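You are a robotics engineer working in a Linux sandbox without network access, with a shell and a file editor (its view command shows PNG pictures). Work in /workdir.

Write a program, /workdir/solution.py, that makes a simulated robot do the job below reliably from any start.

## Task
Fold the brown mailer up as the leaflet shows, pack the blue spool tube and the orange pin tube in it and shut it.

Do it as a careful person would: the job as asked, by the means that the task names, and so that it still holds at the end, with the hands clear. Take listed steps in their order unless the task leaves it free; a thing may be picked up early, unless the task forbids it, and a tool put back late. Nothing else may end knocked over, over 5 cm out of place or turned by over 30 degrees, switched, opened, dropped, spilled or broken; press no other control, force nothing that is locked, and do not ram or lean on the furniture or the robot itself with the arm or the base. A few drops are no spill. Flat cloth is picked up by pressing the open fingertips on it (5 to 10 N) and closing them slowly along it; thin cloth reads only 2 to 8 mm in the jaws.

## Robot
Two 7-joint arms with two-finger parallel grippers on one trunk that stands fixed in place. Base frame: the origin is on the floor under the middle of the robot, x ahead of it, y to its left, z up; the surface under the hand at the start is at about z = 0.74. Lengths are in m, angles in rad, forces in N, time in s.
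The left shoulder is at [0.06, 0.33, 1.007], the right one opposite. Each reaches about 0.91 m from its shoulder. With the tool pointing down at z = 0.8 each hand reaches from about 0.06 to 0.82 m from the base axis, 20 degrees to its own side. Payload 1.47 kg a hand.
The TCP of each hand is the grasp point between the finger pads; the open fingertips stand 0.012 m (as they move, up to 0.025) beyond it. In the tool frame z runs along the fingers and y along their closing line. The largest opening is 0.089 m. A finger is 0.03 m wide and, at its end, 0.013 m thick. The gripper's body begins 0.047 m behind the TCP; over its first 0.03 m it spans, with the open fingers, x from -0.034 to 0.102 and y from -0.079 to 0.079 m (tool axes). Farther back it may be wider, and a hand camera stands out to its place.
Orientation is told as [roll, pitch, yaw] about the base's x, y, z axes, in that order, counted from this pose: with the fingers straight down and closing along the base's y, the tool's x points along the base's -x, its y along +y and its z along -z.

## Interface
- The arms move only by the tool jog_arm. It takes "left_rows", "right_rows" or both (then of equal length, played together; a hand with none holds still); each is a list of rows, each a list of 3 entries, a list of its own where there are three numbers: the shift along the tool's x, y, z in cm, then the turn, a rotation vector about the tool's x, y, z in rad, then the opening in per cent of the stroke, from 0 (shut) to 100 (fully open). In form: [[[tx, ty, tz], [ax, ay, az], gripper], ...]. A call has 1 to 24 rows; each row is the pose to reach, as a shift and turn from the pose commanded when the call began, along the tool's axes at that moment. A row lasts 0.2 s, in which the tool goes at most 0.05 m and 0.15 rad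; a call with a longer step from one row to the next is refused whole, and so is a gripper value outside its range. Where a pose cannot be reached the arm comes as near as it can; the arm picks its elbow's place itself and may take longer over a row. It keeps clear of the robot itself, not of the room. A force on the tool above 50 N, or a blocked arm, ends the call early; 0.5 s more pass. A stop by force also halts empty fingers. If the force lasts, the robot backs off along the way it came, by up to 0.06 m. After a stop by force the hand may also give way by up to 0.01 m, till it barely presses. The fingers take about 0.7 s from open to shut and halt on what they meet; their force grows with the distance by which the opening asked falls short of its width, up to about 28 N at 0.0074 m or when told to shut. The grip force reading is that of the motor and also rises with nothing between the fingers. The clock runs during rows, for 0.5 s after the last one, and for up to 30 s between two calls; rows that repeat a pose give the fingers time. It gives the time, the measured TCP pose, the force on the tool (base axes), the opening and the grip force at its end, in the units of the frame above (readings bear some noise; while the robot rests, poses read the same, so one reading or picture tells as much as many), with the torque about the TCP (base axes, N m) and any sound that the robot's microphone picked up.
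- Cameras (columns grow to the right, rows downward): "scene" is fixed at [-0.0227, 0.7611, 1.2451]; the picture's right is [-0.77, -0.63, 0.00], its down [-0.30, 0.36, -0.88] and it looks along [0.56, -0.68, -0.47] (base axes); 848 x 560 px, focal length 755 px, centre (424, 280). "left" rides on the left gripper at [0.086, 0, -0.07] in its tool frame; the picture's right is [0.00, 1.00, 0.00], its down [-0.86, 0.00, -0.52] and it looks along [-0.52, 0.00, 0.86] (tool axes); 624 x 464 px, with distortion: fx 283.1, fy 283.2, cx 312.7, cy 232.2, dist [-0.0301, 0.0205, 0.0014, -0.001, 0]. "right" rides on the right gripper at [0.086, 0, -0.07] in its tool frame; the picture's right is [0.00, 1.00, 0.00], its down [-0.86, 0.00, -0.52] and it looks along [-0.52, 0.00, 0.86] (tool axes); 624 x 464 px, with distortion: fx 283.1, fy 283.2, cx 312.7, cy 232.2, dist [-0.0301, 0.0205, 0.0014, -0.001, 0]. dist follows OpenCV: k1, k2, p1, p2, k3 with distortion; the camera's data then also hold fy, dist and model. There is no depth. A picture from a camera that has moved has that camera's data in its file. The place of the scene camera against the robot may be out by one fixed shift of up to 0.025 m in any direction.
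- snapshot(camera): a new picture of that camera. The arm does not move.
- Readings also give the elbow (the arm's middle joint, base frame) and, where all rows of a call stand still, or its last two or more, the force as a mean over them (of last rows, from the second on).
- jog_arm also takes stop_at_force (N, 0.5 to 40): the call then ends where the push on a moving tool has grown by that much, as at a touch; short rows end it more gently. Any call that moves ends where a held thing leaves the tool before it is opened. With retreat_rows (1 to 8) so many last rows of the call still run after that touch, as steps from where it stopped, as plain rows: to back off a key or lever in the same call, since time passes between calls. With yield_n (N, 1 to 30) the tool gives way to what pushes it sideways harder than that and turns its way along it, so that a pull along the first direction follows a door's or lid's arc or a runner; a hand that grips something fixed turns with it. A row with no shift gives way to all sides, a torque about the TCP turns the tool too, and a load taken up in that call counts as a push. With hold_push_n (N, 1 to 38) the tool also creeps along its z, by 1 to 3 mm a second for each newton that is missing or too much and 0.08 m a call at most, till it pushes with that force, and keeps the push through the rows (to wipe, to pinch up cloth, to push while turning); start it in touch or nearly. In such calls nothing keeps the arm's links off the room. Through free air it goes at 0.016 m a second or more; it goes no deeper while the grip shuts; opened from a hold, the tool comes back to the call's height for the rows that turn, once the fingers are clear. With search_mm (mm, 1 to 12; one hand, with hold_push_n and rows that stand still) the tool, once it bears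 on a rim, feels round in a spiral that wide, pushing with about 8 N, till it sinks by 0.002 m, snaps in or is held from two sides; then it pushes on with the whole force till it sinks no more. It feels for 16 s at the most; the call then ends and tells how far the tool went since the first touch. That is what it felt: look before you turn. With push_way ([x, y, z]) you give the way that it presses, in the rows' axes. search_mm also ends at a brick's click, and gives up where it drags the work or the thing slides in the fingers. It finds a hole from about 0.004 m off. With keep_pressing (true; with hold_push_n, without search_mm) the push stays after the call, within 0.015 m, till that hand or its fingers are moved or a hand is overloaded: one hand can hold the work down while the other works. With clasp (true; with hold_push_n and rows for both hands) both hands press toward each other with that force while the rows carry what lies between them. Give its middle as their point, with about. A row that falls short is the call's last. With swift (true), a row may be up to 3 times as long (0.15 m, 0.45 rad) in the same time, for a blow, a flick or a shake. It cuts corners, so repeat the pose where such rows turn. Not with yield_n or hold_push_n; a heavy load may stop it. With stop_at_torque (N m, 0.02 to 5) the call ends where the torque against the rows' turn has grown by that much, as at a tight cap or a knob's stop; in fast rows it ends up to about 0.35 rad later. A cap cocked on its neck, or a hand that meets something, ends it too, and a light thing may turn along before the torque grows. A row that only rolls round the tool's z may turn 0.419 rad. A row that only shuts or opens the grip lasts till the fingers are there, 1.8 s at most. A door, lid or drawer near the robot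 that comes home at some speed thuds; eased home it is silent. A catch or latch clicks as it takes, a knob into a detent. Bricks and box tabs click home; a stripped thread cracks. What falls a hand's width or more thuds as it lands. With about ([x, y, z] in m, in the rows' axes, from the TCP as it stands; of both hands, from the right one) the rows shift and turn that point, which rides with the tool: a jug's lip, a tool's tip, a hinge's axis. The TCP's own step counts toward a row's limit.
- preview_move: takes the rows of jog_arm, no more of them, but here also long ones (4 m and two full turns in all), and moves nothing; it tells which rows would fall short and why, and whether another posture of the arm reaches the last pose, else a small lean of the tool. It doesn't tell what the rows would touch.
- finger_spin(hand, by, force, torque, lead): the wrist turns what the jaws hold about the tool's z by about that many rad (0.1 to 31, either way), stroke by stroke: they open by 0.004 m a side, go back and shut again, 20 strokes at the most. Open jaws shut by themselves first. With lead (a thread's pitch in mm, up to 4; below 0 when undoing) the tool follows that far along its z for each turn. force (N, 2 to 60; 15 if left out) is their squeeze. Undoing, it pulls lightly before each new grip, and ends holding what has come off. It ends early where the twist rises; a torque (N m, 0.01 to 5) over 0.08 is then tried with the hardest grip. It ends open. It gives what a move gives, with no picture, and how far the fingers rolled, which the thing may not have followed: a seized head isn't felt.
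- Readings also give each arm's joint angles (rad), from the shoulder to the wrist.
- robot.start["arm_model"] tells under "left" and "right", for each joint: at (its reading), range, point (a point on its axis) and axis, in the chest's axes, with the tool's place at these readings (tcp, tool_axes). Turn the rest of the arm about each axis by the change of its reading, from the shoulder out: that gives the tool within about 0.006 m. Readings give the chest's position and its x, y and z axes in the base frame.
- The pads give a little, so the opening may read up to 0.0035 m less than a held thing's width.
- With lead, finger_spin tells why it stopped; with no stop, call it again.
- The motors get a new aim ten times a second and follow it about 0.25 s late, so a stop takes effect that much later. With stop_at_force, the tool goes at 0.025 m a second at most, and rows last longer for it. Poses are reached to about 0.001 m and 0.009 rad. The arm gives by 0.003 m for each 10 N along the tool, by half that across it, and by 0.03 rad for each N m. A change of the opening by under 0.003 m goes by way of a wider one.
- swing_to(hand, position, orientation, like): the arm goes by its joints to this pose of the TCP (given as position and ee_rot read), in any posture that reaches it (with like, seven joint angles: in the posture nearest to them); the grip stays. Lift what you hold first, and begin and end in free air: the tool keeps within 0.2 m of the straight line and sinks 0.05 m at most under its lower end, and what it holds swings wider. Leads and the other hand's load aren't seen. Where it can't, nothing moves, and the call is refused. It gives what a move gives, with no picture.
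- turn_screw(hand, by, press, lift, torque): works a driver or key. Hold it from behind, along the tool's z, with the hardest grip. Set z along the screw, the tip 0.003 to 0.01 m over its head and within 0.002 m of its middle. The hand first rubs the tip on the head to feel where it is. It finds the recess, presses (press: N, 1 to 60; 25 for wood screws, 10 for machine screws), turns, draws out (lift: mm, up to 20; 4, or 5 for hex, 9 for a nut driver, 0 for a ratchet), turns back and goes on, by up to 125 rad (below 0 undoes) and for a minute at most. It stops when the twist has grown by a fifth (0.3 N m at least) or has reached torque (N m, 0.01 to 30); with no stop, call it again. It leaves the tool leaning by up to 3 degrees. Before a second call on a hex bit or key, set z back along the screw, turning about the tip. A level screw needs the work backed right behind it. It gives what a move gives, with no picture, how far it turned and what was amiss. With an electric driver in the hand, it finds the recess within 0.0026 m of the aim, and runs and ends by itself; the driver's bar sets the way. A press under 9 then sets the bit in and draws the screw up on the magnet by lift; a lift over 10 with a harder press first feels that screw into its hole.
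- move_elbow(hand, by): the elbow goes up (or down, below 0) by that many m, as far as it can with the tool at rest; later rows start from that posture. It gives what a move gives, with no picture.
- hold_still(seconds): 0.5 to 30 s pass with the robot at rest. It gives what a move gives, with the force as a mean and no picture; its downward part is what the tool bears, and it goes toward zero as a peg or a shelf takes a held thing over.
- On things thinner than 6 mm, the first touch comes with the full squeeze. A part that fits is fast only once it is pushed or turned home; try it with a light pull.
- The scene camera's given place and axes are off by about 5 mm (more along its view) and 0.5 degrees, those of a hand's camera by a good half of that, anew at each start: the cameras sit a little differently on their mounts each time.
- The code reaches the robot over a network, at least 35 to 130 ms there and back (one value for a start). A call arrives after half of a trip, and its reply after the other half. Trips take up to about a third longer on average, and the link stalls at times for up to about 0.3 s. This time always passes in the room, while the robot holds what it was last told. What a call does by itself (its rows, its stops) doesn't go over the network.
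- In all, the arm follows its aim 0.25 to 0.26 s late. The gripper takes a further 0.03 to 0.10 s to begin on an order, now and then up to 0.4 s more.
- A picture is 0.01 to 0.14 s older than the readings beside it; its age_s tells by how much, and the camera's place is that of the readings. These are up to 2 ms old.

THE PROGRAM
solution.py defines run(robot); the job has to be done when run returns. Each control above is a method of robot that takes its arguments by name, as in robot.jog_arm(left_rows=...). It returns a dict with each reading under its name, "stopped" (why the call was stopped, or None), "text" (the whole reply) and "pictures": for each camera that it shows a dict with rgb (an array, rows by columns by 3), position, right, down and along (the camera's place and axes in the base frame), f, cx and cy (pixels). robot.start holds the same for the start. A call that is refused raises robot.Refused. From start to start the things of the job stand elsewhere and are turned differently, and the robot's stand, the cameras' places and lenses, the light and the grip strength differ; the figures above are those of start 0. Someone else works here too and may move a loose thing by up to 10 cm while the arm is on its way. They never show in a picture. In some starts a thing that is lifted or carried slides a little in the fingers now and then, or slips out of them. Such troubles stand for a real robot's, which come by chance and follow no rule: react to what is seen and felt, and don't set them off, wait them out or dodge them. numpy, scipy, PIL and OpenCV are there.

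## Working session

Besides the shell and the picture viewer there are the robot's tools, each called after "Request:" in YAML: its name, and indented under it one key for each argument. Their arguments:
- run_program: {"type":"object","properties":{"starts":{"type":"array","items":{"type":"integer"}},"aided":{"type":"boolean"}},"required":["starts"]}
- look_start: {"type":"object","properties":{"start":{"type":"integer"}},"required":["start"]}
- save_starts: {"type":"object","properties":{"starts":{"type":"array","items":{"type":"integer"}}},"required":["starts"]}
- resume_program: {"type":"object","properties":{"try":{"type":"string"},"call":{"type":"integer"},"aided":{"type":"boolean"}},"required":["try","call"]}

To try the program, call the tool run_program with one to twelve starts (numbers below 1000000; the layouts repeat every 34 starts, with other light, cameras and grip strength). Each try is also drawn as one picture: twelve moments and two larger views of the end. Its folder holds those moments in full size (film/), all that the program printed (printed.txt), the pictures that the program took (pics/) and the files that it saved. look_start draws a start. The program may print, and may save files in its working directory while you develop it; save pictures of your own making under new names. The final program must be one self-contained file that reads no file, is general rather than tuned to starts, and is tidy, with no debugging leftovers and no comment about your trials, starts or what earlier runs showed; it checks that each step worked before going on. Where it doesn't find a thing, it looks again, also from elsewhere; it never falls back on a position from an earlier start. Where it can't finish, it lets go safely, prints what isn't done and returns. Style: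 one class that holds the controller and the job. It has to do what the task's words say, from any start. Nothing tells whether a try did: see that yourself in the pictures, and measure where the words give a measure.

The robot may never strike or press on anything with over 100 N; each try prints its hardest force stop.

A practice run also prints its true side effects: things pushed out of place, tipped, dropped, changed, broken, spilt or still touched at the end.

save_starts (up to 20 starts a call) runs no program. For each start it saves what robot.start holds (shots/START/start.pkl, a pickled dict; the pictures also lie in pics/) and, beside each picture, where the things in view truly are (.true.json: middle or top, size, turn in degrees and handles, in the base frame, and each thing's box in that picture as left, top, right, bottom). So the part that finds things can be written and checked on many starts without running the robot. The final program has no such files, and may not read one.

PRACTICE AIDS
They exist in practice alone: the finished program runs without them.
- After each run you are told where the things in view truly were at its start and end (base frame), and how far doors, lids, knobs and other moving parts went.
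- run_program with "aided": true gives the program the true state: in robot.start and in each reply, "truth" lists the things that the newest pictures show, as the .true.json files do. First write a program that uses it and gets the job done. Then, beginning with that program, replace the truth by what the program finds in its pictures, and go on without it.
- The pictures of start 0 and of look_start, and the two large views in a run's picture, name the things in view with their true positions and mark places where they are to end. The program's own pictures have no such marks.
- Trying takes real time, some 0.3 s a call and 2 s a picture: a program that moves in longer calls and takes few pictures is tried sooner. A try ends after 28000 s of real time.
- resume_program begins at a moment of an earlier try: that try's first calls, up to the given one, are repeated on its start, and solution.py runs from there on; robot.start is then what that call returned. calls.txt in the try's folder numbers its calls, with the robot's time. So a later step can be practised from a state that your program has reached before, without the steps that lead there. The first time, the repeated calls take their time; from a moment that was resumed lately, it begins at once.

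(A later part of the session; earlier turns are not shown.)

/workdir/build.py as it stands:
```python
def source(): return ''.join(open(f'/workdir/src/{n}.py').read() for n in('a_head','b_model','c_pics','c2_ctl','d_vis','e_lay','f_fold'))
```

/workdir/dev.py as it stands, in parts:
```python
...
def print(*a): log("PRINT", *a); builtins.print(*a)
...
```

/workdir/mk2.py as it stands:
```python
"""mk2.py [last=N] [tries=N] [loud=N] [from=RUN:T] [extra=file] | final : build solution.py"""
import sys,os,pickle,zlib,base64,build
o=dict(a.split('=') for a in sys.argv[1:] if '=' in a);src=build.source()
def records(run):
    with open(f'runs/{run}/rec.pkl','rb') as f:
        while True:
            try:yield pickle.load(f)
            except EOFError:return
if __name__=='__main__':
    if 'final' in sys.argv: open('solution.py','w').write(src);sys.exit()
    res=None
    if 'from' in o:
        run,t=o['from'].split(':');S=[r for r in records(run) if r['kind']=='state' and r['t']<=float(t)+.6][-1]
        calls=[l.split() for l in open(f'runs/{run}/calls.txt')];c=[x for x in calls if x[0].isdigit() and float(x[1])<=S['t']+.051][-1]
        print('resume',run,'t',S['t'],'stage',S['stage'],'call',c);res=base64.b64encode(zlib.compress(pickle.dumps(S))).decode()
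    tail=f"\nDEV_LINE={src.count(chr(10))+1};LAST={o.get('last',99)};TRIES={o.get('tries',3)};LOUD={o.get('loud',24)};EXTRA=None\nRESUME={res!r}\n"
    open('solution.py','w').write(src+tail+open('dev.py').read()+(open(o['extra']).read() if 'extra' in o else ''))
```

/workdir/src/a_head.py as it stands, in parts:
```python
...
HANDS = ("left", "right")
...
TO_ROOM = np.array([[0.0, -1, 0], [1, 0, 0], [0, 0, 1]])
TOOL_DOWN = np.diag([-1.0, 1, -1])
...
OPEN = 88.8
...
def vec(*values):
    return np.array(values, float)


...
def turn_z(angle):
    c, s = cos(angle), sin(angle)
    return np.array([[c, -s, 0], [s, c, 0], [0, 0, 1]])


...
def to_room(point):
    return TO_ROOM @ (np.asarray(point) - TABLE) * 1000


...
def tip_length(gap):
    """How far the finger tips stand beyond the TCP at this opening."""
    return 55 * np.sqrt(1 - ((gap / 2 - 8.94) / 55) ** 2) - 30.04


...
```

Request:
run_program:
  starts: [25,0,33,10]
  aided: true

```text
start 25: the program ran to its end; ended at 351 s after 189 calls; force stops 0; side effects: none; picture: runs/042_start25/film.png
truly, at the start (base frame, m): brown mailer middle [0.514, -0.014, 0.741], turned -81.0 degrees; blue spool tube middle [0.513, 0.349, 0.753], turned -176.0 degrees; brown mailer inside top [0.518, -0.013, 0.743], turned -81.0 degrees; orange pin tube middle [0.488, -0.274, 0.753], turned 28.0 degrees; brown mailer left inner wall middle [0.485, 0.166, 0.741], turned to -0.0 degrees (shut 90.0, open 0.0); brown mailer left wall top middle [0.49, 0.135, 0.741], turned to -0.0 degrees (shut 90.0, open 0.0); brown mailer left back ear middle [0.576, 0.105, 0.741], turned to 0.0 degrees (shut 90.0, open 0.0); brown mailer left outer wall middle [0.495, 0.102, 0.741], turned to -0.0 degrees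 (shut 90.0, open 0.0); brown mailer left lid wing middle [0.657, 0.109, 0.741], turned to 0.0 degrees (shut 90.0, open 0.0); brown mailer right front ear middle [0.453, -0.133, 0.741], turned to -0.0 degrees (shut 90.0, open 0.0); brown mailer right wall top middle [0.539, -0.163, 0.741], turned to -0.0 degrees (shut 90.0, open 0.0); brown mailer right outer wall middle [0.534, -0.131, 0.741], turned to -0.0 degrees (shut 90.0, open 0.0); brown mailer right inner wall middle [0.544, -0.195, 0.741], turned to -0.0 degrees (shut 90.0, open 0.0); brown mailer front wall middle [0.435, -0.027, 0.741], turned to 0.0 degrees (shut 90.0, open 0.0); brown mailer left front ear middle [0.419, 0.079, 0.741], turned to -0.0 degrees (shut 90.0, open 0.0); brown mailer back wall middle [0.595, -0.001, 0.741], turned to -0.0 degrees (shut 90.0, open 0.0)
truly, at the end (base frame, m): brown mailer middle [0.447, 0.039, 0.741], turned -89.0 degrees; blue spool tube middle [0.517, 0.425, 0.753], turned -180.0 degrees; brown mailer inside top [0.451, 0.039, 0.743], turned -89.0 degrees; orange pin tube middle [0.491, -0.346, 0.753], turned 1.0 degrees; brown mailer left lid wing middle [0.518, 0.139, 0.848], turned to 1.2 degrees (shut 90.0, open 0.0); brown mailer left inner wall middle [0.444, 0.153, 0.806], turned to 60.4 degrees (shut 90.0, open 0.0); brown mailer right lid wing middle [0.523, -0.058, 0.848], turned to 0.4 degrees (shut 90.0, open 0.0); brown mailer right front ear middle [0.392, -0.07, 0.769], turned to 0.0 degrees (shut 90.0, open 0.0); brown mailer left wall top middle [0.443, 0.173, 0.783], turned to 36.0 degrees (shut 90.0, open 0.0); brown mailer front wall middle [0.389, 0.037, 0.77], turned to 78.5 degrees (shut 90.0, open 0.0); brown mailer lid middle [0.521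, 0.041, 0.848], turned to -0.0 degrees (shut 90.0, open 0.0); brown mailer tuck flap middle [0.537, 0.041, 0.922], turned to 0.4 degrees (shut 90.0, open 0.0); brown mailer left outer wall middle [0.444, 0.15, 0.761], turned to 40.4 degrees (shut 90.0, open 0.0); brown mailer left back ear middle [0.48, 0.13, 0.774], turned to 75.2 degrees (shut 90.0, open 0.0); brown mailer left front ear middle [0.409, 0.124, 0.774], turned to 88.0 degrees (shut 90.0, open 0.0); brown mailer right outer wall middle [0.45, -0.079, 0.742], turned to 0.4 degrees (shut 90.0, open 0.0)
truly, parts that move: brown mailer left inner wall turns from 90 (shut) to 0 (open) degrees: -0 at the start, -0 to 110.9 on the way, 60.4 at the end; brown mailer left wall top turns from 90 (shut) to 0 (open) degrees: -0 at the start, -0 to 73.4 on the way, 36 at the end; brown mailer left back ear turns from 90 (shut) to 0 (open) degrees: 0 at the start, -12.8 to 147.9 on the way, 75.2 at the end; brown mailer left outer wall turns from 90 (shut) to 0 (open) degrees: -0 at the start, -0 to 90.4 on the way, 40.4 at the end; brown mailer left lid wing turns from 90 (shut) to 0 (open) degrees: 0 at the start, 0 to 3.5 on the way, 1.2 at the end; brown mailer right front ear turns from 90 (shut) to 0 (open) degrees: -0 at the start, -0 to 0.1 on the way, 0 at the end; brown mailer right wall top turns from 90 (shut) to 0 (open) degrees: -0 at the start, -0.4 to 1.2 on the way, 1.1 at the end; brown mailer right outer wall turns from 90 (shut) to 0 (open) degrees: -0 at the start, -0 to 2.7 on the way, 0.4 at the end
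Stopped: the left wall does not lock. Not done: lock the left wall, lock the right wall, pack the blue spool tube, pack the orange pin tube, fold the right wing, fold the left wing and the flap, shut the lid.

start 0: the program ran to its end; ended at 266 s after 198 calls; force stops 12, the hardest at 50 N; side effects: none; picture: runs/042_start0/film.png
truly, at the start (base frame, m): brown mailer middle [0.44, 0.126, 0.742], turned -102.0 degrees; blue spool tube middle [0.382, 0.394, 0.753], turned 134.0 degrees; brown mailer inside top [0.444, 0.125, 0.743], turned -102.0 degrees; orange pin tube middle [0.481, -0.125, 0.753], turned 177.0 degrees; brown mailer left inner wall middle [0.478, 0.305, 0.742], turned to 0.1 degrees (shut 90.0, open 0.0); brown mailer left wall top middle [0.471, 0.273, 0.742], turned to -0.2 degrees (shut 90.0, open 0.0); brown mailer right inner wall middle [0.403, -0.053, 0.742], turned to 0.1 degrees (shut 90.0, open 0.0); brown mailer left outer wall middle [0.464, 0.241, 0.742], turned to -0.4 degrees (shut 90.0, open 0.0); brown mailer right wall top middle [0.409, -0.022, 0.742], turned to 0.1 degrees (shut 90.0, open 0.0); brown mailer right back ear middle [0.496, 0.004, 0.742], turned to 0.8 degrees (shut 90.0, open 0.0); brown mailer right outer wall middle [0.416, 0.01, 0.741], turned to 0.4 degrees (shut 90.0, open 0.0); brown mailer left front ear middle [0.384, 0.247, 0.742], turned to -0.0 degrees (shut 90.0, open 0.0); brown mailer left back ear middle [0.54, 0.215, 0.742], turned to -0.0 degrees (shut 90.0, open 0.0); brown mailer right lid wing middle [0.577, -0.004, 0.742], turned to 0.5 degrees (shut 90.0, open 0.0); brown mailer right front ear middle [0.34, 0.037, 0.742], turned to 0.6 degrees (shut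 90.0, open 0.0); brown mailer back wall middle [0.52, 0.109, 0.742], turned to -0.0 degrees (shut 90.0, open 0.0)
truly, at the end (base frame, m): brown mailer middle [0.418, 0.105, 0.742], turned -95.0 degrees; blue spool tube middle [0.398, 0.425, 0.753], turned 180.0 degrees; brown mailer inside top [0.422, 0.104, 0.743], turned -95.0 degrees; orange pin tube middle [0.472, -0.343, 0.753], turned -180.0 degrees; brown mailer right outer wall middle [0.408, -0.013, 0.742], turned to 0.0 degrees (shut 90.0, open 0.0); brown mailer left outer wall middle [0.429, 0.222, 0.742], turned to 0.0 degrees (shut 90.0, open 0.0); brown mailer right wall top middle [0.405, -0.045, 0.742], turned to -0.1 degrees (shut 90.0, open 0.0); brown mailer left wall top middle [0.432, 0.255, 0.742], turned to -0.1 degrees (shut 90.0, open 0.0); brown mailer right inner wall middle [0.403, -0.077, 0.742], turned to 0.2 degrees (shut 90.0, open 0.0); brown mailer left inner wall middle [0.434, 0.287, 0.742], turned to 0.2 degrees (shut 90.0, open 0.0); brown mailer right front ear middle [0.33, 0.005, 0.742], turned to 0.3 degrees (shut 90.0, open 0.0); brown mailer left front ear middle [0.349, 0.219, 0.742], turned to 0.3 degrees (shut 90.0, open 0.0); brown mailer left back ear middle [0.507, 0.205, 0.742], turned to 0.5 degrees (shut 90.0, open 0.0); brown mailer right back ear middle [0.488, -0.009, 0.742], turned to 0.2 degrees (shut 90.0, open 0.0); brown mailer front wall middle [0.338, 0.112, 0.742], turned to 0.3 degrees (shut 90.0, open 0.0); brown mailer back wall middle [0.499, 0.098, 0.742], turned to 0.3 degrees (shut 90.0, open 0.0)
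truly, parts that move: brown mailer left inner wall turns from 90 (shut) to 0 (open) degrees: 0.1 at the start, -0.1 to 0.3 on the way, 0.2 at the end; brown mailer left wall top turns from 90 (shut) to 0 (open) degrees: -0.2 at the start, -0.3 to 1.3 on the way, -0.1 at the end; brown mailer right inner wall turns from 90 (shut) to 0 (open) degrees: 0.1 at the start, 0 to 0.3 on the way, 0.2 at the end; brown mailer left outer wall turns from 90 (shut) to 0 (open) degrees: -0.4 at the start, -0.6 to 0.3 on the way, 0 at the end; brown mailer right wall top turns from 90 (shut) to 0 (open) degrees: 0.1 at the start, -0.1 to 0.7 on the way, -0.1 at the end; brown mailer right back ear turns from 90 (shut) to 0 (open) degrees: 0.8 at the start, -0.2 to 0.9 on the way, 0.2 at the end; brown mailer right outer wall turns from 90 (shut) to 0 (open) degrees: 0.4 at the start, -0.2 to 0.5 on the way, 0 at the end; brown mailer left front ear turns from 90 (shut) to 0 (open) degrees: -0 at the start, -0 to 0.5 on the way, 0.3 at the end
Stopped: the blank does not slide into place. Not done: lay out the blank, raise the front and back walls, lock the left wall, lock the right wall, pack the blue spool tube, pack the orange pin tube, fold the right wing, fold the left wing and the flap, shut the lid.

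start 33: the program ran to its end; ended at 339 s after 168 calls; force stops 0; side effects: none; picture: runs/042_start33/film.png
truly, at the start (base frame, m): brown mailer middle [0.605, 0.014, 0.741], turned -96.0 degrees; blue spool tube middle [0.789, 0.292, 0.753], turned -19.0 degrees; brown mailer inside top [0.609, 0.014, 0.743], turned -96.0 degrees; orange pin tube middle [0.718, -0.217, 0.753], turned 21.0 degrees; brown mailer right front ear middle [0.515, -0.084, 0.741], turned to -0.0 degrees (shut 90.0, open 0.0); brown mailer right inner wall middle [0.587, -0.167, 0.741], turned to -0.0 degrees (shut 90.0, open 0.0); brown mailer right wall top middle [0.59, -0.136, 0.741], turned to -0.0 degrees (shut 90.0, open 0.0); brown mailer right outer wall middle [0.594, -0.103, 0.741], turned to -0.0 degrees (shut 90.0, open 0.0); brown mailer front wall middle [0.525, 0.023, 0.741], turned to 0.0 degrees (shut 90.0, open 0.0); brown mailer right back ear middle [0.674, -0.101, 0.741], turned to 0.0 degrees (shut 90.0, open 0.0); brown mailer back wall middle [0.686, 0.006, 0.741], turned to -0.0 degrees (shut 90.0, open 0.0); brown mailer left front ear middle [0.537, 0.129, 0.741], turned to -0.0 degrees (shut 90.0, open 0.0)
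truly, at the end (base frame, m): brown mailer middle [0.495, 0.037, 0.741], turned -86.0 degrees; blue spool tube middle [0.724, 0.295, 0.753], turned 0.0 degrees; brown mailer inside top [0.499, 0.037, 0.743], turned -86.0 degrees; orange pin tube middle [0.718, -0.217, 0.753], turned 21.0 degrees; brown mailer left inner wall middle [0.487, 0.155, 0.81], turned to 54.6 degrees (shut 90.0, open 0.0); brown mailer left lid wing middle [0.562, 0.14, 0.848], turned to 1.3 degrees (shut 90.0, open 0.0); brown mailer right front ear middle [0.446, -0.074, 0.769], turned to -0.0 degrees (shut 90.0, open 0.0); brown mailer right lid wing middle [0.576, -0.057, 0.848], turned to 0.3 degrees (shut 90.0, open 0.0); brown mailer left wall top middle [0.486, 0.171, 0.783], turned to 29.5 degrees (shut 90.0, open 0.0); brown mailer front wall middle [0.438, 0.033, 0.77], turned to 78.9 degrees (shut 90.0, open 0.0); brown mailer lid middle [0.569, 0.042, 0.848], turned to -0.0 degrees (shut 90.0, open 0.0); brown mailer tuck flap middle [0.584, 0.043, 0.922], turned to 0.3 degrees (shut 90.0, open 0.0); brown mailer left outer wall middle [0.488, 0.147, 0.761], turned to 40.7 degrees (shut 90.0, open 0.0); brown mailer left back ear middle [0.525, 0.128, 0.774], turned to 79.5 degrees (shut 90.0, open 0.0); brown mailer left front ear middle [0.454, 0.121, 0.773], turned to 85.4 degrees (shut 90.0, open 0.0); brown mailer right outer wall middle [0.503, -0.081, 0.742], turned to 0.4 degrees (shut 90.0, open 0.0)
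truly, parts that move: brown mailer right front ear turns from 90 (shut) to 0 (open) degrees: -0 at the start, -0 to -0 on the way, -0 at the end; brown mailer right inner wall turns from 90 (shut) to 0 (open) degrees: -0 at the start, -0 to 0.9 on the way, 0.8 at the end; brown mailer right wall top turns from 90 (shut) to 0 (open) degrees: -0 at the start, -0.3 to 1.2 on the way, 1.1 at the end; brown mailer right outer wall turns from 90 (shut) to 0 (open) degrees: -0 at the start, -0.1 to 2.7 on the way, 0.4 at the end; brown mailer front wall turns from 90 (shut) to 0 (open) degrees: 0 at the start, 0 to 133.7 on the way, 78.9 at the end; brown mailer right back ear turns from 90 (shut) to 0 (open) degrees: 0 at the start, -13.3 to 0.2 on the way, -0.1 at the end; brown mailer back wall turns from 90 (shut) to 0 (open) degrees: -0 at the start, -0 to 142.5 on the way, 78.1 at the end; brown mailer left front ear turns from 90 (shut) to 0 (open) degrees: -0 at the start, -0.1 to 159.2 on the way, 85.4 at the end
Stopped: the left wall does not lock. Not done: lock the left wall, lock the right wall, pack the blue spool tube, pack the orange pin tube, fold the right wing, fold the left wing and the flap, shut the lid.

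start 10: the program ran to its end; ended at 353 s after 191 calls; force stops 0; side effects: none; picture: runs/042_start10/film.png
truly, at the start (base frame, m): brown mailer middle [0.656, 0.181, 0.741], turned 157.0 degrees; blue spool tube middle [0.611, 0.512, 0.753], turned 26.0 degrees; brown mailer inside top [0.654, 0.177, 0.743], turned 157.0 degrees; orange pin tube middle [0.542, -0.298, 0.753], turned -39.0 degrees; brown mailer tuck flap middle [0.564, -0.037, 0.741], turned to -0.0 degrees (shut 90.0, open 0.0); brown mailer right lid wing middle [0.503, 0.071, 0.741], turned to 0.0 degrees (shut 90.0, open 0.0); brown mailer lid middle [0.594, 0.033, 0.741], turned to -0.0 degrees (shut 90.0, open 0.0); brown mailer right inner wall middle [0.487, 0.252, 0.741], turned to -0.0 degrees (shut 90.0, open 0.0); brown mailer right wall top middle [0.517, 0.239, 0.741], turned to -0.0 degrees (shut 90.0, open 0.0); brown mailer right outer wall middle [0.547, 0.227, 0.741], turned to -0.0 degrees (shut 90.0, open 0.0); brown mailer left lid wing middle [0.684, -0.005, 0.741], turned to 0.0 degrees (shut 90.0, open 0.0); brown mailer right back ear middle [0.526, 0.149, 0.741], turned to 0.0 degrees (shut 90.0, open 0.0); brown mailer back wall middle [0.624, 0.106, 0.741], turned to -0.0 degrees (shut 90.0, open 0.0); brown mailer right front ear middle [0.587, 0.296, 0.741], turned to -0.0 degrees (shut 90.0, open 0.0); brown mailer left back ear middle [0.724, 0.066, 0.741], turned to 0.0 degrees (shut 90.0, open 0.0)
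truly, at the end (base frame, m): brown mailer middle [0.499, 0.037, 0.741], turned -88.0 degrees; blue spool tube middle [0.611, 0.512, 0.753], turned 26.0 degrees; brown mailer inside top [0.503, 0.037, 0.743], turned -88.0 degrees; orange pin tube middle [0.543, -0.344, 0.753], turned 0.0 degrees; brown mailer left lid wing middle [0.569, 0.138, 0.848], turned to 1.4 degrees (shut 90.0, open 0.0); brown mailer left inner wall middle [0.495, 0.142, 0.805], turned to 68.1 degrees (shut 90.0, open 0.0); brown mailer left wall top middle [0.494, 0.166, 0.788], turned to 36.1 degrees (shut 90.0, open 0.0); brown mailer right lid wing middle [0.577, -0.058, 0.848], turned to 0.3 degrees (shut 90.0, open 0.0); brown mailer right front ear middle [0.447, -0.072, 0.769], turned to -0.9 degrees (shut 90.0, open 0.0); brown mailer front wall middle [0.443, 0.035, 0.77], turned to 80.7 degrees (shut 90.0, open 0.0); brown mailer tuck flap middle [0.588, 0.041, 0.922], turned to 0.4 degrees (shut 90.0, open 0.0); brown mailer lid middle [0.573, 0.04, 0.848], turned to 0.1 degrees (shut 90.0, open 0.0); brown mailer left outer wall middle [0.495, 0.146, 0.763], turned to 46.6 degrees (shut 90.0, open 0.0); brown mailer left back ear middle [0.531, 0.125, 0.774], turned to 85.7 degrees (shut 90.0, open 0.0); brown mailer left front ear middle [0.462, 0.12, 0.773], turned to 91.2 degrees (shut 90.0, open 0.0); brown mailer right outer wall middle [0.504, -0.081, 0.742], turned to 0.4 degrees (shut 90.0, open 0.0)
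truly, parts that move: brown mailer tuck flap turns from 90 (shut) to 0 (open) degrees: -0 at the start, -0 to 1 on the way, 0.4 at the end; brown mailer right lid wing turns from 90 (shut) to 0 (open) degrees: 0 at the start, 0 to 0.3 on the way, 0.3 at the end; brown mailer lid turns from 90 (shut) to 0 (open) degrees: -0 at the start, -0.2 to 6.6 on the way, 0.1 at the end; brown mailer right inner wall turns from 90 (shut) to 0 (open) degrees: -0 at the start, -0 to 1.1 on the way, 1 at the end; brown mailer right wall top turns from 90 (shut) to 0 (open) degrees: -0 at the start, -0.3 to 1.4 on the way, 1.1 at the end; brown mailer right outer wall turns from 90 (shut) to 0 (open) degrees: -0 at the start, -0.2 to 2.7 on the way, 0.4 at the end; brown mailer left lid wing turns from 90 (shut) to 0 (open) degrees: 0 at the start, 0 to 1.5 on the way, 1.4 at the end; brown mailer right back ear turns from 90 (shut) to 0 (open) degrees: 0 at the start, -12.8 to 0.3 on the way, -0.1 at the end
Stopped: the left wall does not lock. Not done: lock the left wall, lock the right wall, pack the blue spool tube, pack the orange pin tube, fold the right wing, fold the left wing and the flap, shut the lid.
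```

```bash
cd /workdir; cat runs/042_start25/log.txt | cut -c1-200; echo; cat runs/042_start0/log.txt | cut -c1-200 | head -50
```

```text
== 0 find the things t=0 real=0
  survey 16 (13.5 515.1 9.3) err(-0.5 1.1 0.3) sh0.99
  tube blue 16 lrslrs (-351 513 91 0) err(-1.7 0.1 -2.6 -0.0) 
  tube oran 16 lrslrs (273 489 -62 0) err(-1.3 0.9 -0.0 -0.0) 
  edge 347.5 sides [-620.  580.] home [-40. 412.   0.] mounts (-1.2 1.6 1.2 0.0 -0.2 0.0) (0.5 -0.1 1.1 0.1 0.1 0.3) (11.2 2.2 1.6 0.4 0.0 -0.1)
== 1 lay out the blank t=16 real=28
> park l 16
  tube blue 22 l (-349 512 94 0) err(-0.5 -1.2 0.0 -0.0) 
  tube blue 24 l (-349 512 94 0) err(-0.3 -1.2 0.0 -0.0) 
  tube blue 39 l (-425 516 90 0) err(-0.3 -1.3 0.4 -0.0) 
> park l 39
  tube oran 43 r (274 486 -62 0) err(0.3 -1.5 -0.0 -0.0) 
  tube oran 44 r (274 488 119 0) err(0.3 -0.3 0.7 -0.0) 
  tube oran 57 r (347 489 93 0) err(0.6 -1.7 1.8 -0.0) 
> lay_out l 57
  track 70 (13.3 424.2 10.2) err(-0.7 0.2 0.2) sh0.95
> lay_out l 70
  track 81 (-41.4 413.4 -0.6) err(-0.4 0.4 0.4) sh0.96
  track 89 (-41.4 413.5 -0.6) err(-0.4 0.5 0.4) sh0.93
== 2 raise the front and back walls t=89 real=141
> crease_back l 92
  track 121 (-38.8 415.3 -0.5) err(-0.8 0.3 0.5) sh0.93 bw=45
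> fold_front l 121
  track 145 (-36.6 424.1 3.2) err(-0.6 1.1 0.2) sh0.95 fw=79 bw=45
> fold_back l 145
  track 183 (-37.5 423.2 3.6) err(-0.5 1.2 0.6) sh0.99 fw=78? bw=83?
== 3 lock the left wall t=183 real=295
> hold_front l 183
  track 196 (-37.6 425.2 3.7) err(-0.6 1.2 0.7) sh0.98 bw=80
  track 200 (-40.9 445.4 -0.2) err(-0.9 1.4 -0.2) sh0.98 bw=79
> crease_back_ear l 200
  track 223 (-40.8 445.8 -0.1) err(-0.8 0.8 -0.1) sh0.96 bw=83 lbe=63/59
> press_back_ear l 223
  track 240 (-40.7 446.1 -0.1) err(-0.7 1.1 -0.1) sh0.98 bw=72 lbe=84
> square_back l 240
  track 248 (-40.8 446.0 -0.1) err(-0.8 1.0 -0.1) sh0.98 bw=83 lbe=84
> fold_front_ear l 248
  track 268 (-41.0 446.1 0.0) err(-1.0 1.1 0.0) sh0.98 bw=82 lbe=84?
> lift_side l 268
  track 283 (-41.3 445.0 0.3) err(-1.3 1.0 0.3) sh0.97 bw=80 lbe=85? lo=46?
> roll_side l 283
  track 313 (-41.7 445.0 0.3) err(-0.7 1.0 0.3) sh0.98 bw=81 lbe=85? lo=51? lt=54/39 li=43/64
> roll_side l 313
   337 roll_side:1286 lF(0 1 1) g31.0 rF(1 0 -0) g3.0 stopped in row 1 (left hand): the held thing left the tool; the commanded pose is now the measured one stopped in row 1 (left hand): the held thin
  SETBACK stopped in row 1 (left hand): the held thing left the tool; the commanded pose is now the measured one
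   339 back_off:634 lF(0 0 1) g31.0 rF(0 0 -0) g3.0 stopped in row 1 (left hand): the held thing left the tool; the commanded pose is now the measured one stopped in row 1 (left hand): the held thing 
  track 345 (-41.4 445.6 0.0) err(-1.4 0.6 0.0) sh0.97 bw=81 lbe=84? lo=40? lt=44/36 li=52/60
PRINT Stopped: the left wall does not lock. Not done: lock the left wall, lock the right wall, pack the blue spool tube, pack the orange pin tube, fold the right wing, fold the left wing and the flap,
== end t=351 real=701

== 0 find the things t=0 real=0
  survey 20 (-124.4 448.4 -11.8) err(0.6 -6.6 0.2) sh0.80
  tube blue 20 lrslrs (-394 381 46 0) err(0.3 -1.5 2.2 -0.0) 
  tube oran 20 lrslrs (123 477 87 0) err(-1.8 -3.8 0.2 -0.0) 
  edge 292.5 sides [-655.  480.] home [-40. 395.   0.] mounts (-0.7 4.6 1.1 -0.0 -0.1 0.1) (-1.0 3.6 0.3 -0.1 0.2 0.1) (-9.2 2.1 4.5 0.2 -0.1 0.0)
== 1 lay out the blank t=20 real=46
> park l 20
  tube blue 25 l (-398 376 45 0) err(-3.9 -6.0 0.9 -0.0) 
  tube blue 26 l (-398 376 45 0) err(-3.9 -6.2 0.7 -0.0) 
  tube blue 42 l (-425 391 90 0) err(0.3 -6.8 -0.3 -0.0) 
> park l 42
  tube oran 46 r (125 473 87 0) err(-0.2 -8.8 -0.8 -0.0) 
  tube oran 48 r (125 473 88 0) err(-0.6 -9.5 -0.2 -0.0) 
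   56 step:889 lF(1 1 0) g49.9 rF(1 0 0) g18.3 stopped (right hand): the held thing left the tool; the commanded pose is now the measured one stopped (right hand): the held thing left the tool; the co
  SETBACK stopped (right hand): the held thing left the tool; the commanded pose is now the measured one
  tube oran 63 r (142 465 71 0) err(0.1 -7.6 -0.5 -0.0) tilt90
> park l 63
  tube oran 66 r (140 465 71 0) err(-2.2 -8.1 -0.2 -0.0) tilt90
  tube oran 67 r (140 465 71 0) err(-2.2 -7.6 -0.5 -0.0) tilt90
  tube oran 83 r (344 464 90 0) err(0.7 -7.8 -0.1 -0.0) tilt90
> lay_out l 83
   93 drag:925 lF(-0 -0 1) g0.2 rF(0 -1 1) g0.0 stopped in row 3 (left hand): the force on the tool passed its limit at 50 N (the readings are from after the stop); the commanded pose is now the measu
  SETBACK stopped in row 3 (left hand): the force on the tool passed its limit at 50 N (the readings are from after the stop); the commanded pose is now the mea
  track 100 (-101.3 454.0 -5.2) err(0.7 -6.0 -0.2) sh0.93
> lay_out l 100
   107 drag:924 lF(-0 1 -1) g0.2 rF(1 -1 0) g0.0 stopped in row 5 (left hand): the force on the tool passed its limit at 50 N (the readings are from after the stop); the commanded pose is now the meas
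  SETBACK stopped in row 5 (left hand): the force on the tool passed its limit at 50 N (the readings are from after the stop); the commanded pose is now the mea
  track 114 (-101.5 455.2 -5.5) err(0.5 -5.8 -0.5) sh0.92
> lay_out l 114
   121 drag:924 lF(-1 -0 2) g0.2 rF(-0 -1 0) g0.0 stopped in row 5 (left hand): the force on the tool passed its limit at 50 N (the readings are from after the stop); the commanded pose is now the mea
  SETBACK stopped in row 5 (left hand): the force on the tool passed its limit at 50 N (the readings are from after the stop); the commanded pose is now the mea
  track 127 (-101.8 456.7 -5.6) err(0.2 -5.3 0.4) sh0.92
> lay_out l 127
   135 drag:924 lF(-1 0 0) g0.2 rF(-0 0 -0) g0.0 stopped in row 5 (left hand): the force on the tool passed its limit at 50 N (the readings are from after the stop); the commanded pose is now the meas
  SETBACK stopped in row 5 (left hand): the force on the tool passed its limit at 50 N (the readings are from after the stop); the commanded pose is now the mea
  track 141 (-102.1 458.5 -5.6) err(-0.1 -5.5 0.4) sh0.93
> lay_out l 141
   148 drag:924 lF(-3 -4 25) g0.2 rF(5 -4 23) g0.0 
   150 drag:925 lF(-1 0 1) g0.2 rF(-1 1 1) g0.0 stopped in row 5 (right hand): the force on the tool passed its limit at 50 N (the readings are from after the stop); the commanded pose is now the meas
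  SETBACK stopped in row 5 (right hand): the force on the tool passed its limit at 50 N (the readings are from after the stop); the commanded pose is now the me
  track 156 (-102.3 445.8 -5.3) err(0.7 -5.2 -0.3) sh0.91
> lay_out l 156
   166 drag:925 lF(0 1 0) g0.2 rF(0 0 -1) g0.0 stopped in row 7 (right hand): the force on the tool passed its limit at 50 N (the readings are from after the stop); the commanded pose is now the measu
  SETBACK stopped in row 7 (right hand): the force on the tool passed its limit at 50 N (the readings are from after the stop); the commanded pose is now the me
  track 172 (-103.2 432.6 -5.2) err(-0.2 -5.4 -0.2) sh0.91
> lay_out l 172
   180 drag:925 lF(-1 1 0) g0.2 rF(0 -1 3) g0.0 stopped in row 1 (right hand): the force on the tool passed its limit at 50 N (the readings are from after the stop); the commanded pose is now the meas
  SETBACK stopped in row 1 (right hand): the force on the tool passed its limit at 50 N (the readings are from after the stop); the commanded pose is now the me
  track 187 (-103.3 434.7 -5.4) err(0.7 -5.3 -0.4) sh0.92
> lay_out l 187
```

```bash
cd /workdir; cat > calls.py <<'EOF'
"""calls.py run t0 t1 : calls with tip (mailer frame, canonical side), force, gap"""
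import sys,build,numpy as np
exec(build.source())
from mk2 import records
run=sys.argv[1];t0,t1=map(float,sys.argv[2:4])
f1=lambda v:'('+' '.join(f'{x:.1f}' for x in v)+')'
f0=lambda v:'('+' '.join(f'{x:.0f}' for x in v)+')'
for r in records(run):
    if r['kind']=='call' and t0<=r['r']['t']<=t1:
        R=r['r'];st=r['state'];M=turn_z(-st[2]);k=vec(1 if r['side']=='left' else -1,1,1);out=[]
        for h in (HANDS if r['side']=='left' else HANDS[::-1]):
            ax=TO_ROOM@Rotation.from_euler('xyz',R[h+'_ee_rot']).as_matrix()@TOOL_DOWN;g=min(OPEN,1000*R[h+'_finger_gap'])
            tip=M@(to_room(R[h+'_position'])+ax[:,2]*tip_length(g)-np.r_[st[:2],0])*k;F=M@TO_ROOM@R[h+'_wrist_force']*k
            mv=h+'_rows' in r['kw'] or r['kw'].get('hand')==h
            if mv or np.linalg.norm(F)>2.5:out.append(f"{h[0].upper() if mv else h[0]}{f1(tip)} F{f0(F)}"+(f" g{g:.1f}" if g>.8 else ''))
        print(f"{R['t']:.1f} {r['at']}",*out,(R['stopped'] or '')[:60],'CLICK' if 'click' in R['text'] else '')
EOF
python3 calls.py 042_start25 89 183; python3 calls.py 042_start25 283 313; grep -E "track|SETB" runs/042_start33/log.txt runs/042_start10/log.txt -h | cut -c1-150
```

```text
89.2 look:783 R(164.4 0.2 139.8) F(0 0 -0)  
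91.8 raise_walls:1128 L(-165.0 0.0 140.2) F(0 -0 -0) R(164.4 0.1 139.7) F(-0 0 -0)  
94.0 crease_back:1070 R(65.1 -128.0 100.9) F(0 0 1)  
97.3 crease_back:1071 L(14.9 88.7 98.2) F(-1 0 1)  
98.9 crease_back:1072 L(15.4 86.9 16.4) F(0 0 0) R(34.5 -128.8 -18.6) F(0 0 -0)  
100.5 crease_back:1073 L(16.2 89.6 8.2) F(-2 -4 17)  
101.8 crease_back:1074 l(16.6 90.3 8.3) F(-2 -3 16) R(35.2 -115.3 -19.8) F(0 -3 0)  
106.2 crease_back:1075 l(16.7 91.7 8.4) F(-4 -4 18) R(35.1 59.2 124.1) F(-0 -1 -0)  
111.3 crease_back:1076 l(16.8 91.7 8.4) F(-3 -3 18)  
113.2 crease_back:1077 l(16.8 91.7 8.0) F(-3 -2 18) R(34.3 -106.2 78.4) F(0 1 -0)  
114.5 crease_back:1078 L(-14.6 42.0 38.4) F(0 -0 0) R(34.8 -125.7 79.0) F(1 -0 0)  
117.1 crease_back:1079 L(-15.7 19.3 3.6) F(-0 0 -1)  
119.1 crease_back:1080 L(-14.0 19.9 2.9) F(-3 -4 13) R(69.6 -115.2 139.7) F(0 -0 0)  
121.0 look:783 l(-13.9 20.0 2.9) F(-3 -4 14) R(165.4 0.3 140.1) F(-1 -0 1)  
124.3 fold_front:1090 l(-16.3 18.3 2.9) F(-3 -3 13) R(68.1 -131.6 91.0) F(-0 1 -1)  
125.9 fold_front:1091 l(-16.3 18.3 2.9) F(-3 -4 14) R(37.8 -128.8 -19.3) F(0 0 0)  
127.3 fold_front:1092 l(-15.8 20.3 3.0) F(-2 -0 12) R(38.1 -113.8 -20.3) F(1 -4 -0)  
131.9 fold_front:1093 l(-15.6 20.4 3.0) F(0 0 11) R(44.0 -25.9 23.5) F(-1 -3 3)  
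140.5 fold_front:1095 l(-15.6 20.4 3.0) F(-1 1 11) r(44.2 -25.8 23.4) F(-2 -1 2)  
142.5 fold_front:1096 l(-15.6 20.4 3.0) F(-1 0 11) R(118.9 -85.2 103.3) F(-1 -0 -0)  
144.7 look:783 l(-15.6 20.3 3.0) F(-0 -0 12) R(165.6 0.1 140.6) F(0 -0 1)  
148.2 fold_back:1112 L(-33.0 229.0 180.9) F(0 -0 1)  
152.6 fold_back:1116 R(170.4 -14.8 109.9) F(-1 0 0)  
153.9 fold_back:1117 L(-33.0 228.2 103.4) F(1 0 -0) R(169.6 -4.2 14.7) F(1 0 0)  
155.3 fold_back:1118 R(168.8 -4.0 6.6) F(1 -4 15)  
158.9 fold_back:1119 L(14.1 3.6 142.2) F(0 0 0) r(168.8 -3.7 6.6) F(1 -4 16)  
161.1 fold_back:1120 L(15.6 32.0 61.9) F(0 2 3) r(168.9 -3.6 6.6) F(0 -5 15)  
163.3 fold_back:1121 L(15.5 11.5 44.2) F(-3 3 7) r(168.8 -3.6 6.6) F(1 -4 16)  
171.8 fold_back:1122 l(15.5 9.8 42.3) F(-3 2 4) r(168.9 -3.5 6.6) F(1 -4 16)  
173.8 fold_back:1124 L(15.2 90.8 159.4) F(0 1 -0) r(168.8 -3.4 6.6) F(2 -5 16)  
176.0 fold_back:1125 L(-213.8 59.8 170.9) F(-0 -0 0) R(169.7 -4.5 115.3) F(0 -0 0)  
178.9 look:783 L(-164.6 -0.0 140.3) F(-0 -0 -0)  
283.3 look:783 L(-164.2 -0.0 140.1) F(0 -0 0) r(44.3 -53.8 15.8) F(1 -0 7) g3.2  
285.3 roll_side:1278 L(-223.9 -13.2 135.1) F(-0 -0 -1) r(44.2 -52.9 15.8) F(-2 -1 7) g3.2  
286.5 roll_side:1279 L(-222.9 -12.8 65.2) F(1 0 -1) g30.3 r(44.1 -52.9 15.8) F(1 -1 7) g3.2  
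289.1 roll_side:1280 L(-121.0 -10.6 109.3) F(-0 -1 0) g30.3 r(44.2 -52.8 15.8) F(-0 1 7) g3.2  
293.0 roll_side:1282 L(-71.4 -8.2 67.1) F(0 1 1) g62.7 r(44.2 -52.9 15.8) F(1 -1 7) g3.2  
295.4 roll_side:1283 L(-67.5 -8.3 28.2) F(1 -0 1) g43.8 r(44.1 -53.0 15.8) F(-0 -1 6) g3.2  
297.4 roll_side:1284 L(-76.2 -7.5 19.0) F(0 0 2) g25.9 r(44.2 -52.9 15.8) F(0 1 7) g3.2  
300.2 roll_side:1285 L(-84.3 -7.5 19.0) F(-1 0 -0) g9.3 r(44.3 -52.9 15.8) F(1 -1 8) g3.2  
301.9 roll_side:1286 L(-84.3 -7.5 19.4) F(0 1 -2) g9.3 r(44.2 -53.0 15.9) F(1 -1 7) g3.2  
304.2 roll_side:1287 L(-83.7 -5.0 12.5) F(-3 -3 14) g9.3 r(44.4 -52.8 15.7) F(1 0 5) g3.2  
305.9 roll_side:1288 L(-84.7 -8.1 76.1) F(-1 0 -1) g23.8 r(43.7 -52.7 15.6) F(-1 1 5) g3.2  
307.5 roll_side:1290 L(-84.0 -7.7 70.4) F(1 -0 0) r(43.8 -52.7 15.6) F(-2 1 5) g3.2  
309.9 roll_side:1291 L(-80.3 -7.3 63.0) F(2 -7 18) r(43.9 -52.7 15.5) F(-2 0 6) g3.2  
311.2 roll_side:1292 L(-163.6 -9.5 121.3) F(-0 -0 -1) r(43.9 -52.7 15.5) F(-0 1 5) g3.2  
  track 53 (-42.5 498.2 -1.9) err(-0.5 -0.8 0.1) sh0.96
  track 64 (-40.2 483.7 -0.3) err(-0.2 -0.3 -0.3) sh0.95
  track 72 (-39.8 483.9 -0.3) err(0.2 -0.1 -0.3) sh0.95
  track 104 (-37.8 486.4 -0.4) err(0.2 -0.6 -0.4) sh0.96 bw=44
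  track 128 (-37.5 491.9 2.0) err(-0.5 -0.1 0.0) sh0.98 fw=78 bw=44
  track 167 (-37.7 490.8 2.5) err(-0.7 -0.2 -0.5) sh0.98 fw=78? bw=84?
  track 180 (-38.5 492.6 2.7) err(-0.5 0.6 -0.3) sh0.98 bw=81
  track 202 (-38.6 492.9 2.6) err(-0.6 -0.1 0.6) sh0.97 bw=80 lbe=67/62
  track 219 (-38.0 492.9 2.5) err(-0.0 -0.1 0.5) sh0.98 bw=73 lbe=85
  track 227 (-38.1 492.8 2.5) err(-0.1 -0.2 0.5) sh0.98 bw=83 lbe=85
  track 247 (-38.4 493.3 2.5) err(-0.4 0.3 0.5) sh0.98 bw=82 lbe=85
  track 262 (-38.3 491.0 2.8) err(-0.3 -0.0 -0.2) sh0.97 bw=80 lbe=85? lo=46?
  track 292 (-38.6 490.9 2.9) err(-0.6 -0.1 -0.1) sh0.96 bw=81 lbe=86? lo=51? lt=55/37 li=42/67
  SETBACK stopped in row 3 (left hand): the held thing left the tool; the commanded pose is now the measured one
  track 332 (-38.3 492.4 2.4) err(-0.3 0.4 0.4) sh0.96 bw=81 lfe=86 lbe=80? lo=40? lt=37/30 li=51/55
  track 45 (-182.6 574.3 -113.7) err(-0.6 -0.7 0.3) sh0.99
  track 58 (-107.2 530.1 -77.6) err(-1.2 -0.9 0.4) sh0.97
  track 72 (-88.4 522.2 -46.5) err(-0.4 -0.8 0.5) sh0.95
  track 87 (-44.1 489.2 -3.1) err(-1.1 -0.8 -0.1) sh0.97
  track 98 (-40.8 489.7 -0.6) err(-0.8 -0.3 0.4) sh0.97
  track 107 (-41.3 489.2 -0.5) err(-1.3 -0.8 0.5) sh0.98
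  track 140 (-39.5 491.4 -0.5) err(-0.5 -0.6 -0.5) sh0.97 bw=46
  track 163 (-38.6 494.9 0.8) err(-0.6 -0.1 -0.2) sh0.98 fw=81 bw=46
  track 203 (-39.2 493.1 1.1) err(-0.2 -0.9 0.1) sh0.98 fw=80? bw=84?
  track 215 (-39.5 494.4 1.2) err(-0.5 -0.6 0.2) sh0.97 bw=81
  track 237 (-39.5 495.1 1.3) err(-0.5 0.1 0.3) sh0.96 bw=81 lbe=66/62
  track 254 (-38.8 495.4 1.3) err(0.2 -0.6 0.3) sh0.98 bw=74 lbe=83
  track 262 (-39.2 495.3 1.2) err(-0.2 -0.7 0.2) sh0.98 bw=84 lbe=83
  track 282 (-39.3 495.3 1.2) err(-0.3 -0.7 0.2) sh0.98 bw=83 lbe=83
  track 297 (-39.0 494.7 1.3) err(-0.0 -0.3 0.3) sh0.97 bw=80 lbe=84? lo=47?
  track 328 (-39.4 495.2 1.5) err(-0.4 0.2 0.5) sh0.96 bw=81 lbe=84? lo=37? lt=50/36 li=51/68
  SETBACK stopped in row 9 (left hand): the held thing left the tool; the commanded pose is now the measured one
  track 346 (-37.9 495.7 1.3) err(0.1 -0.3 0.3) sh0.97 bw=80 lbe=84? lo=44? lt=49/36 li=50/68
```

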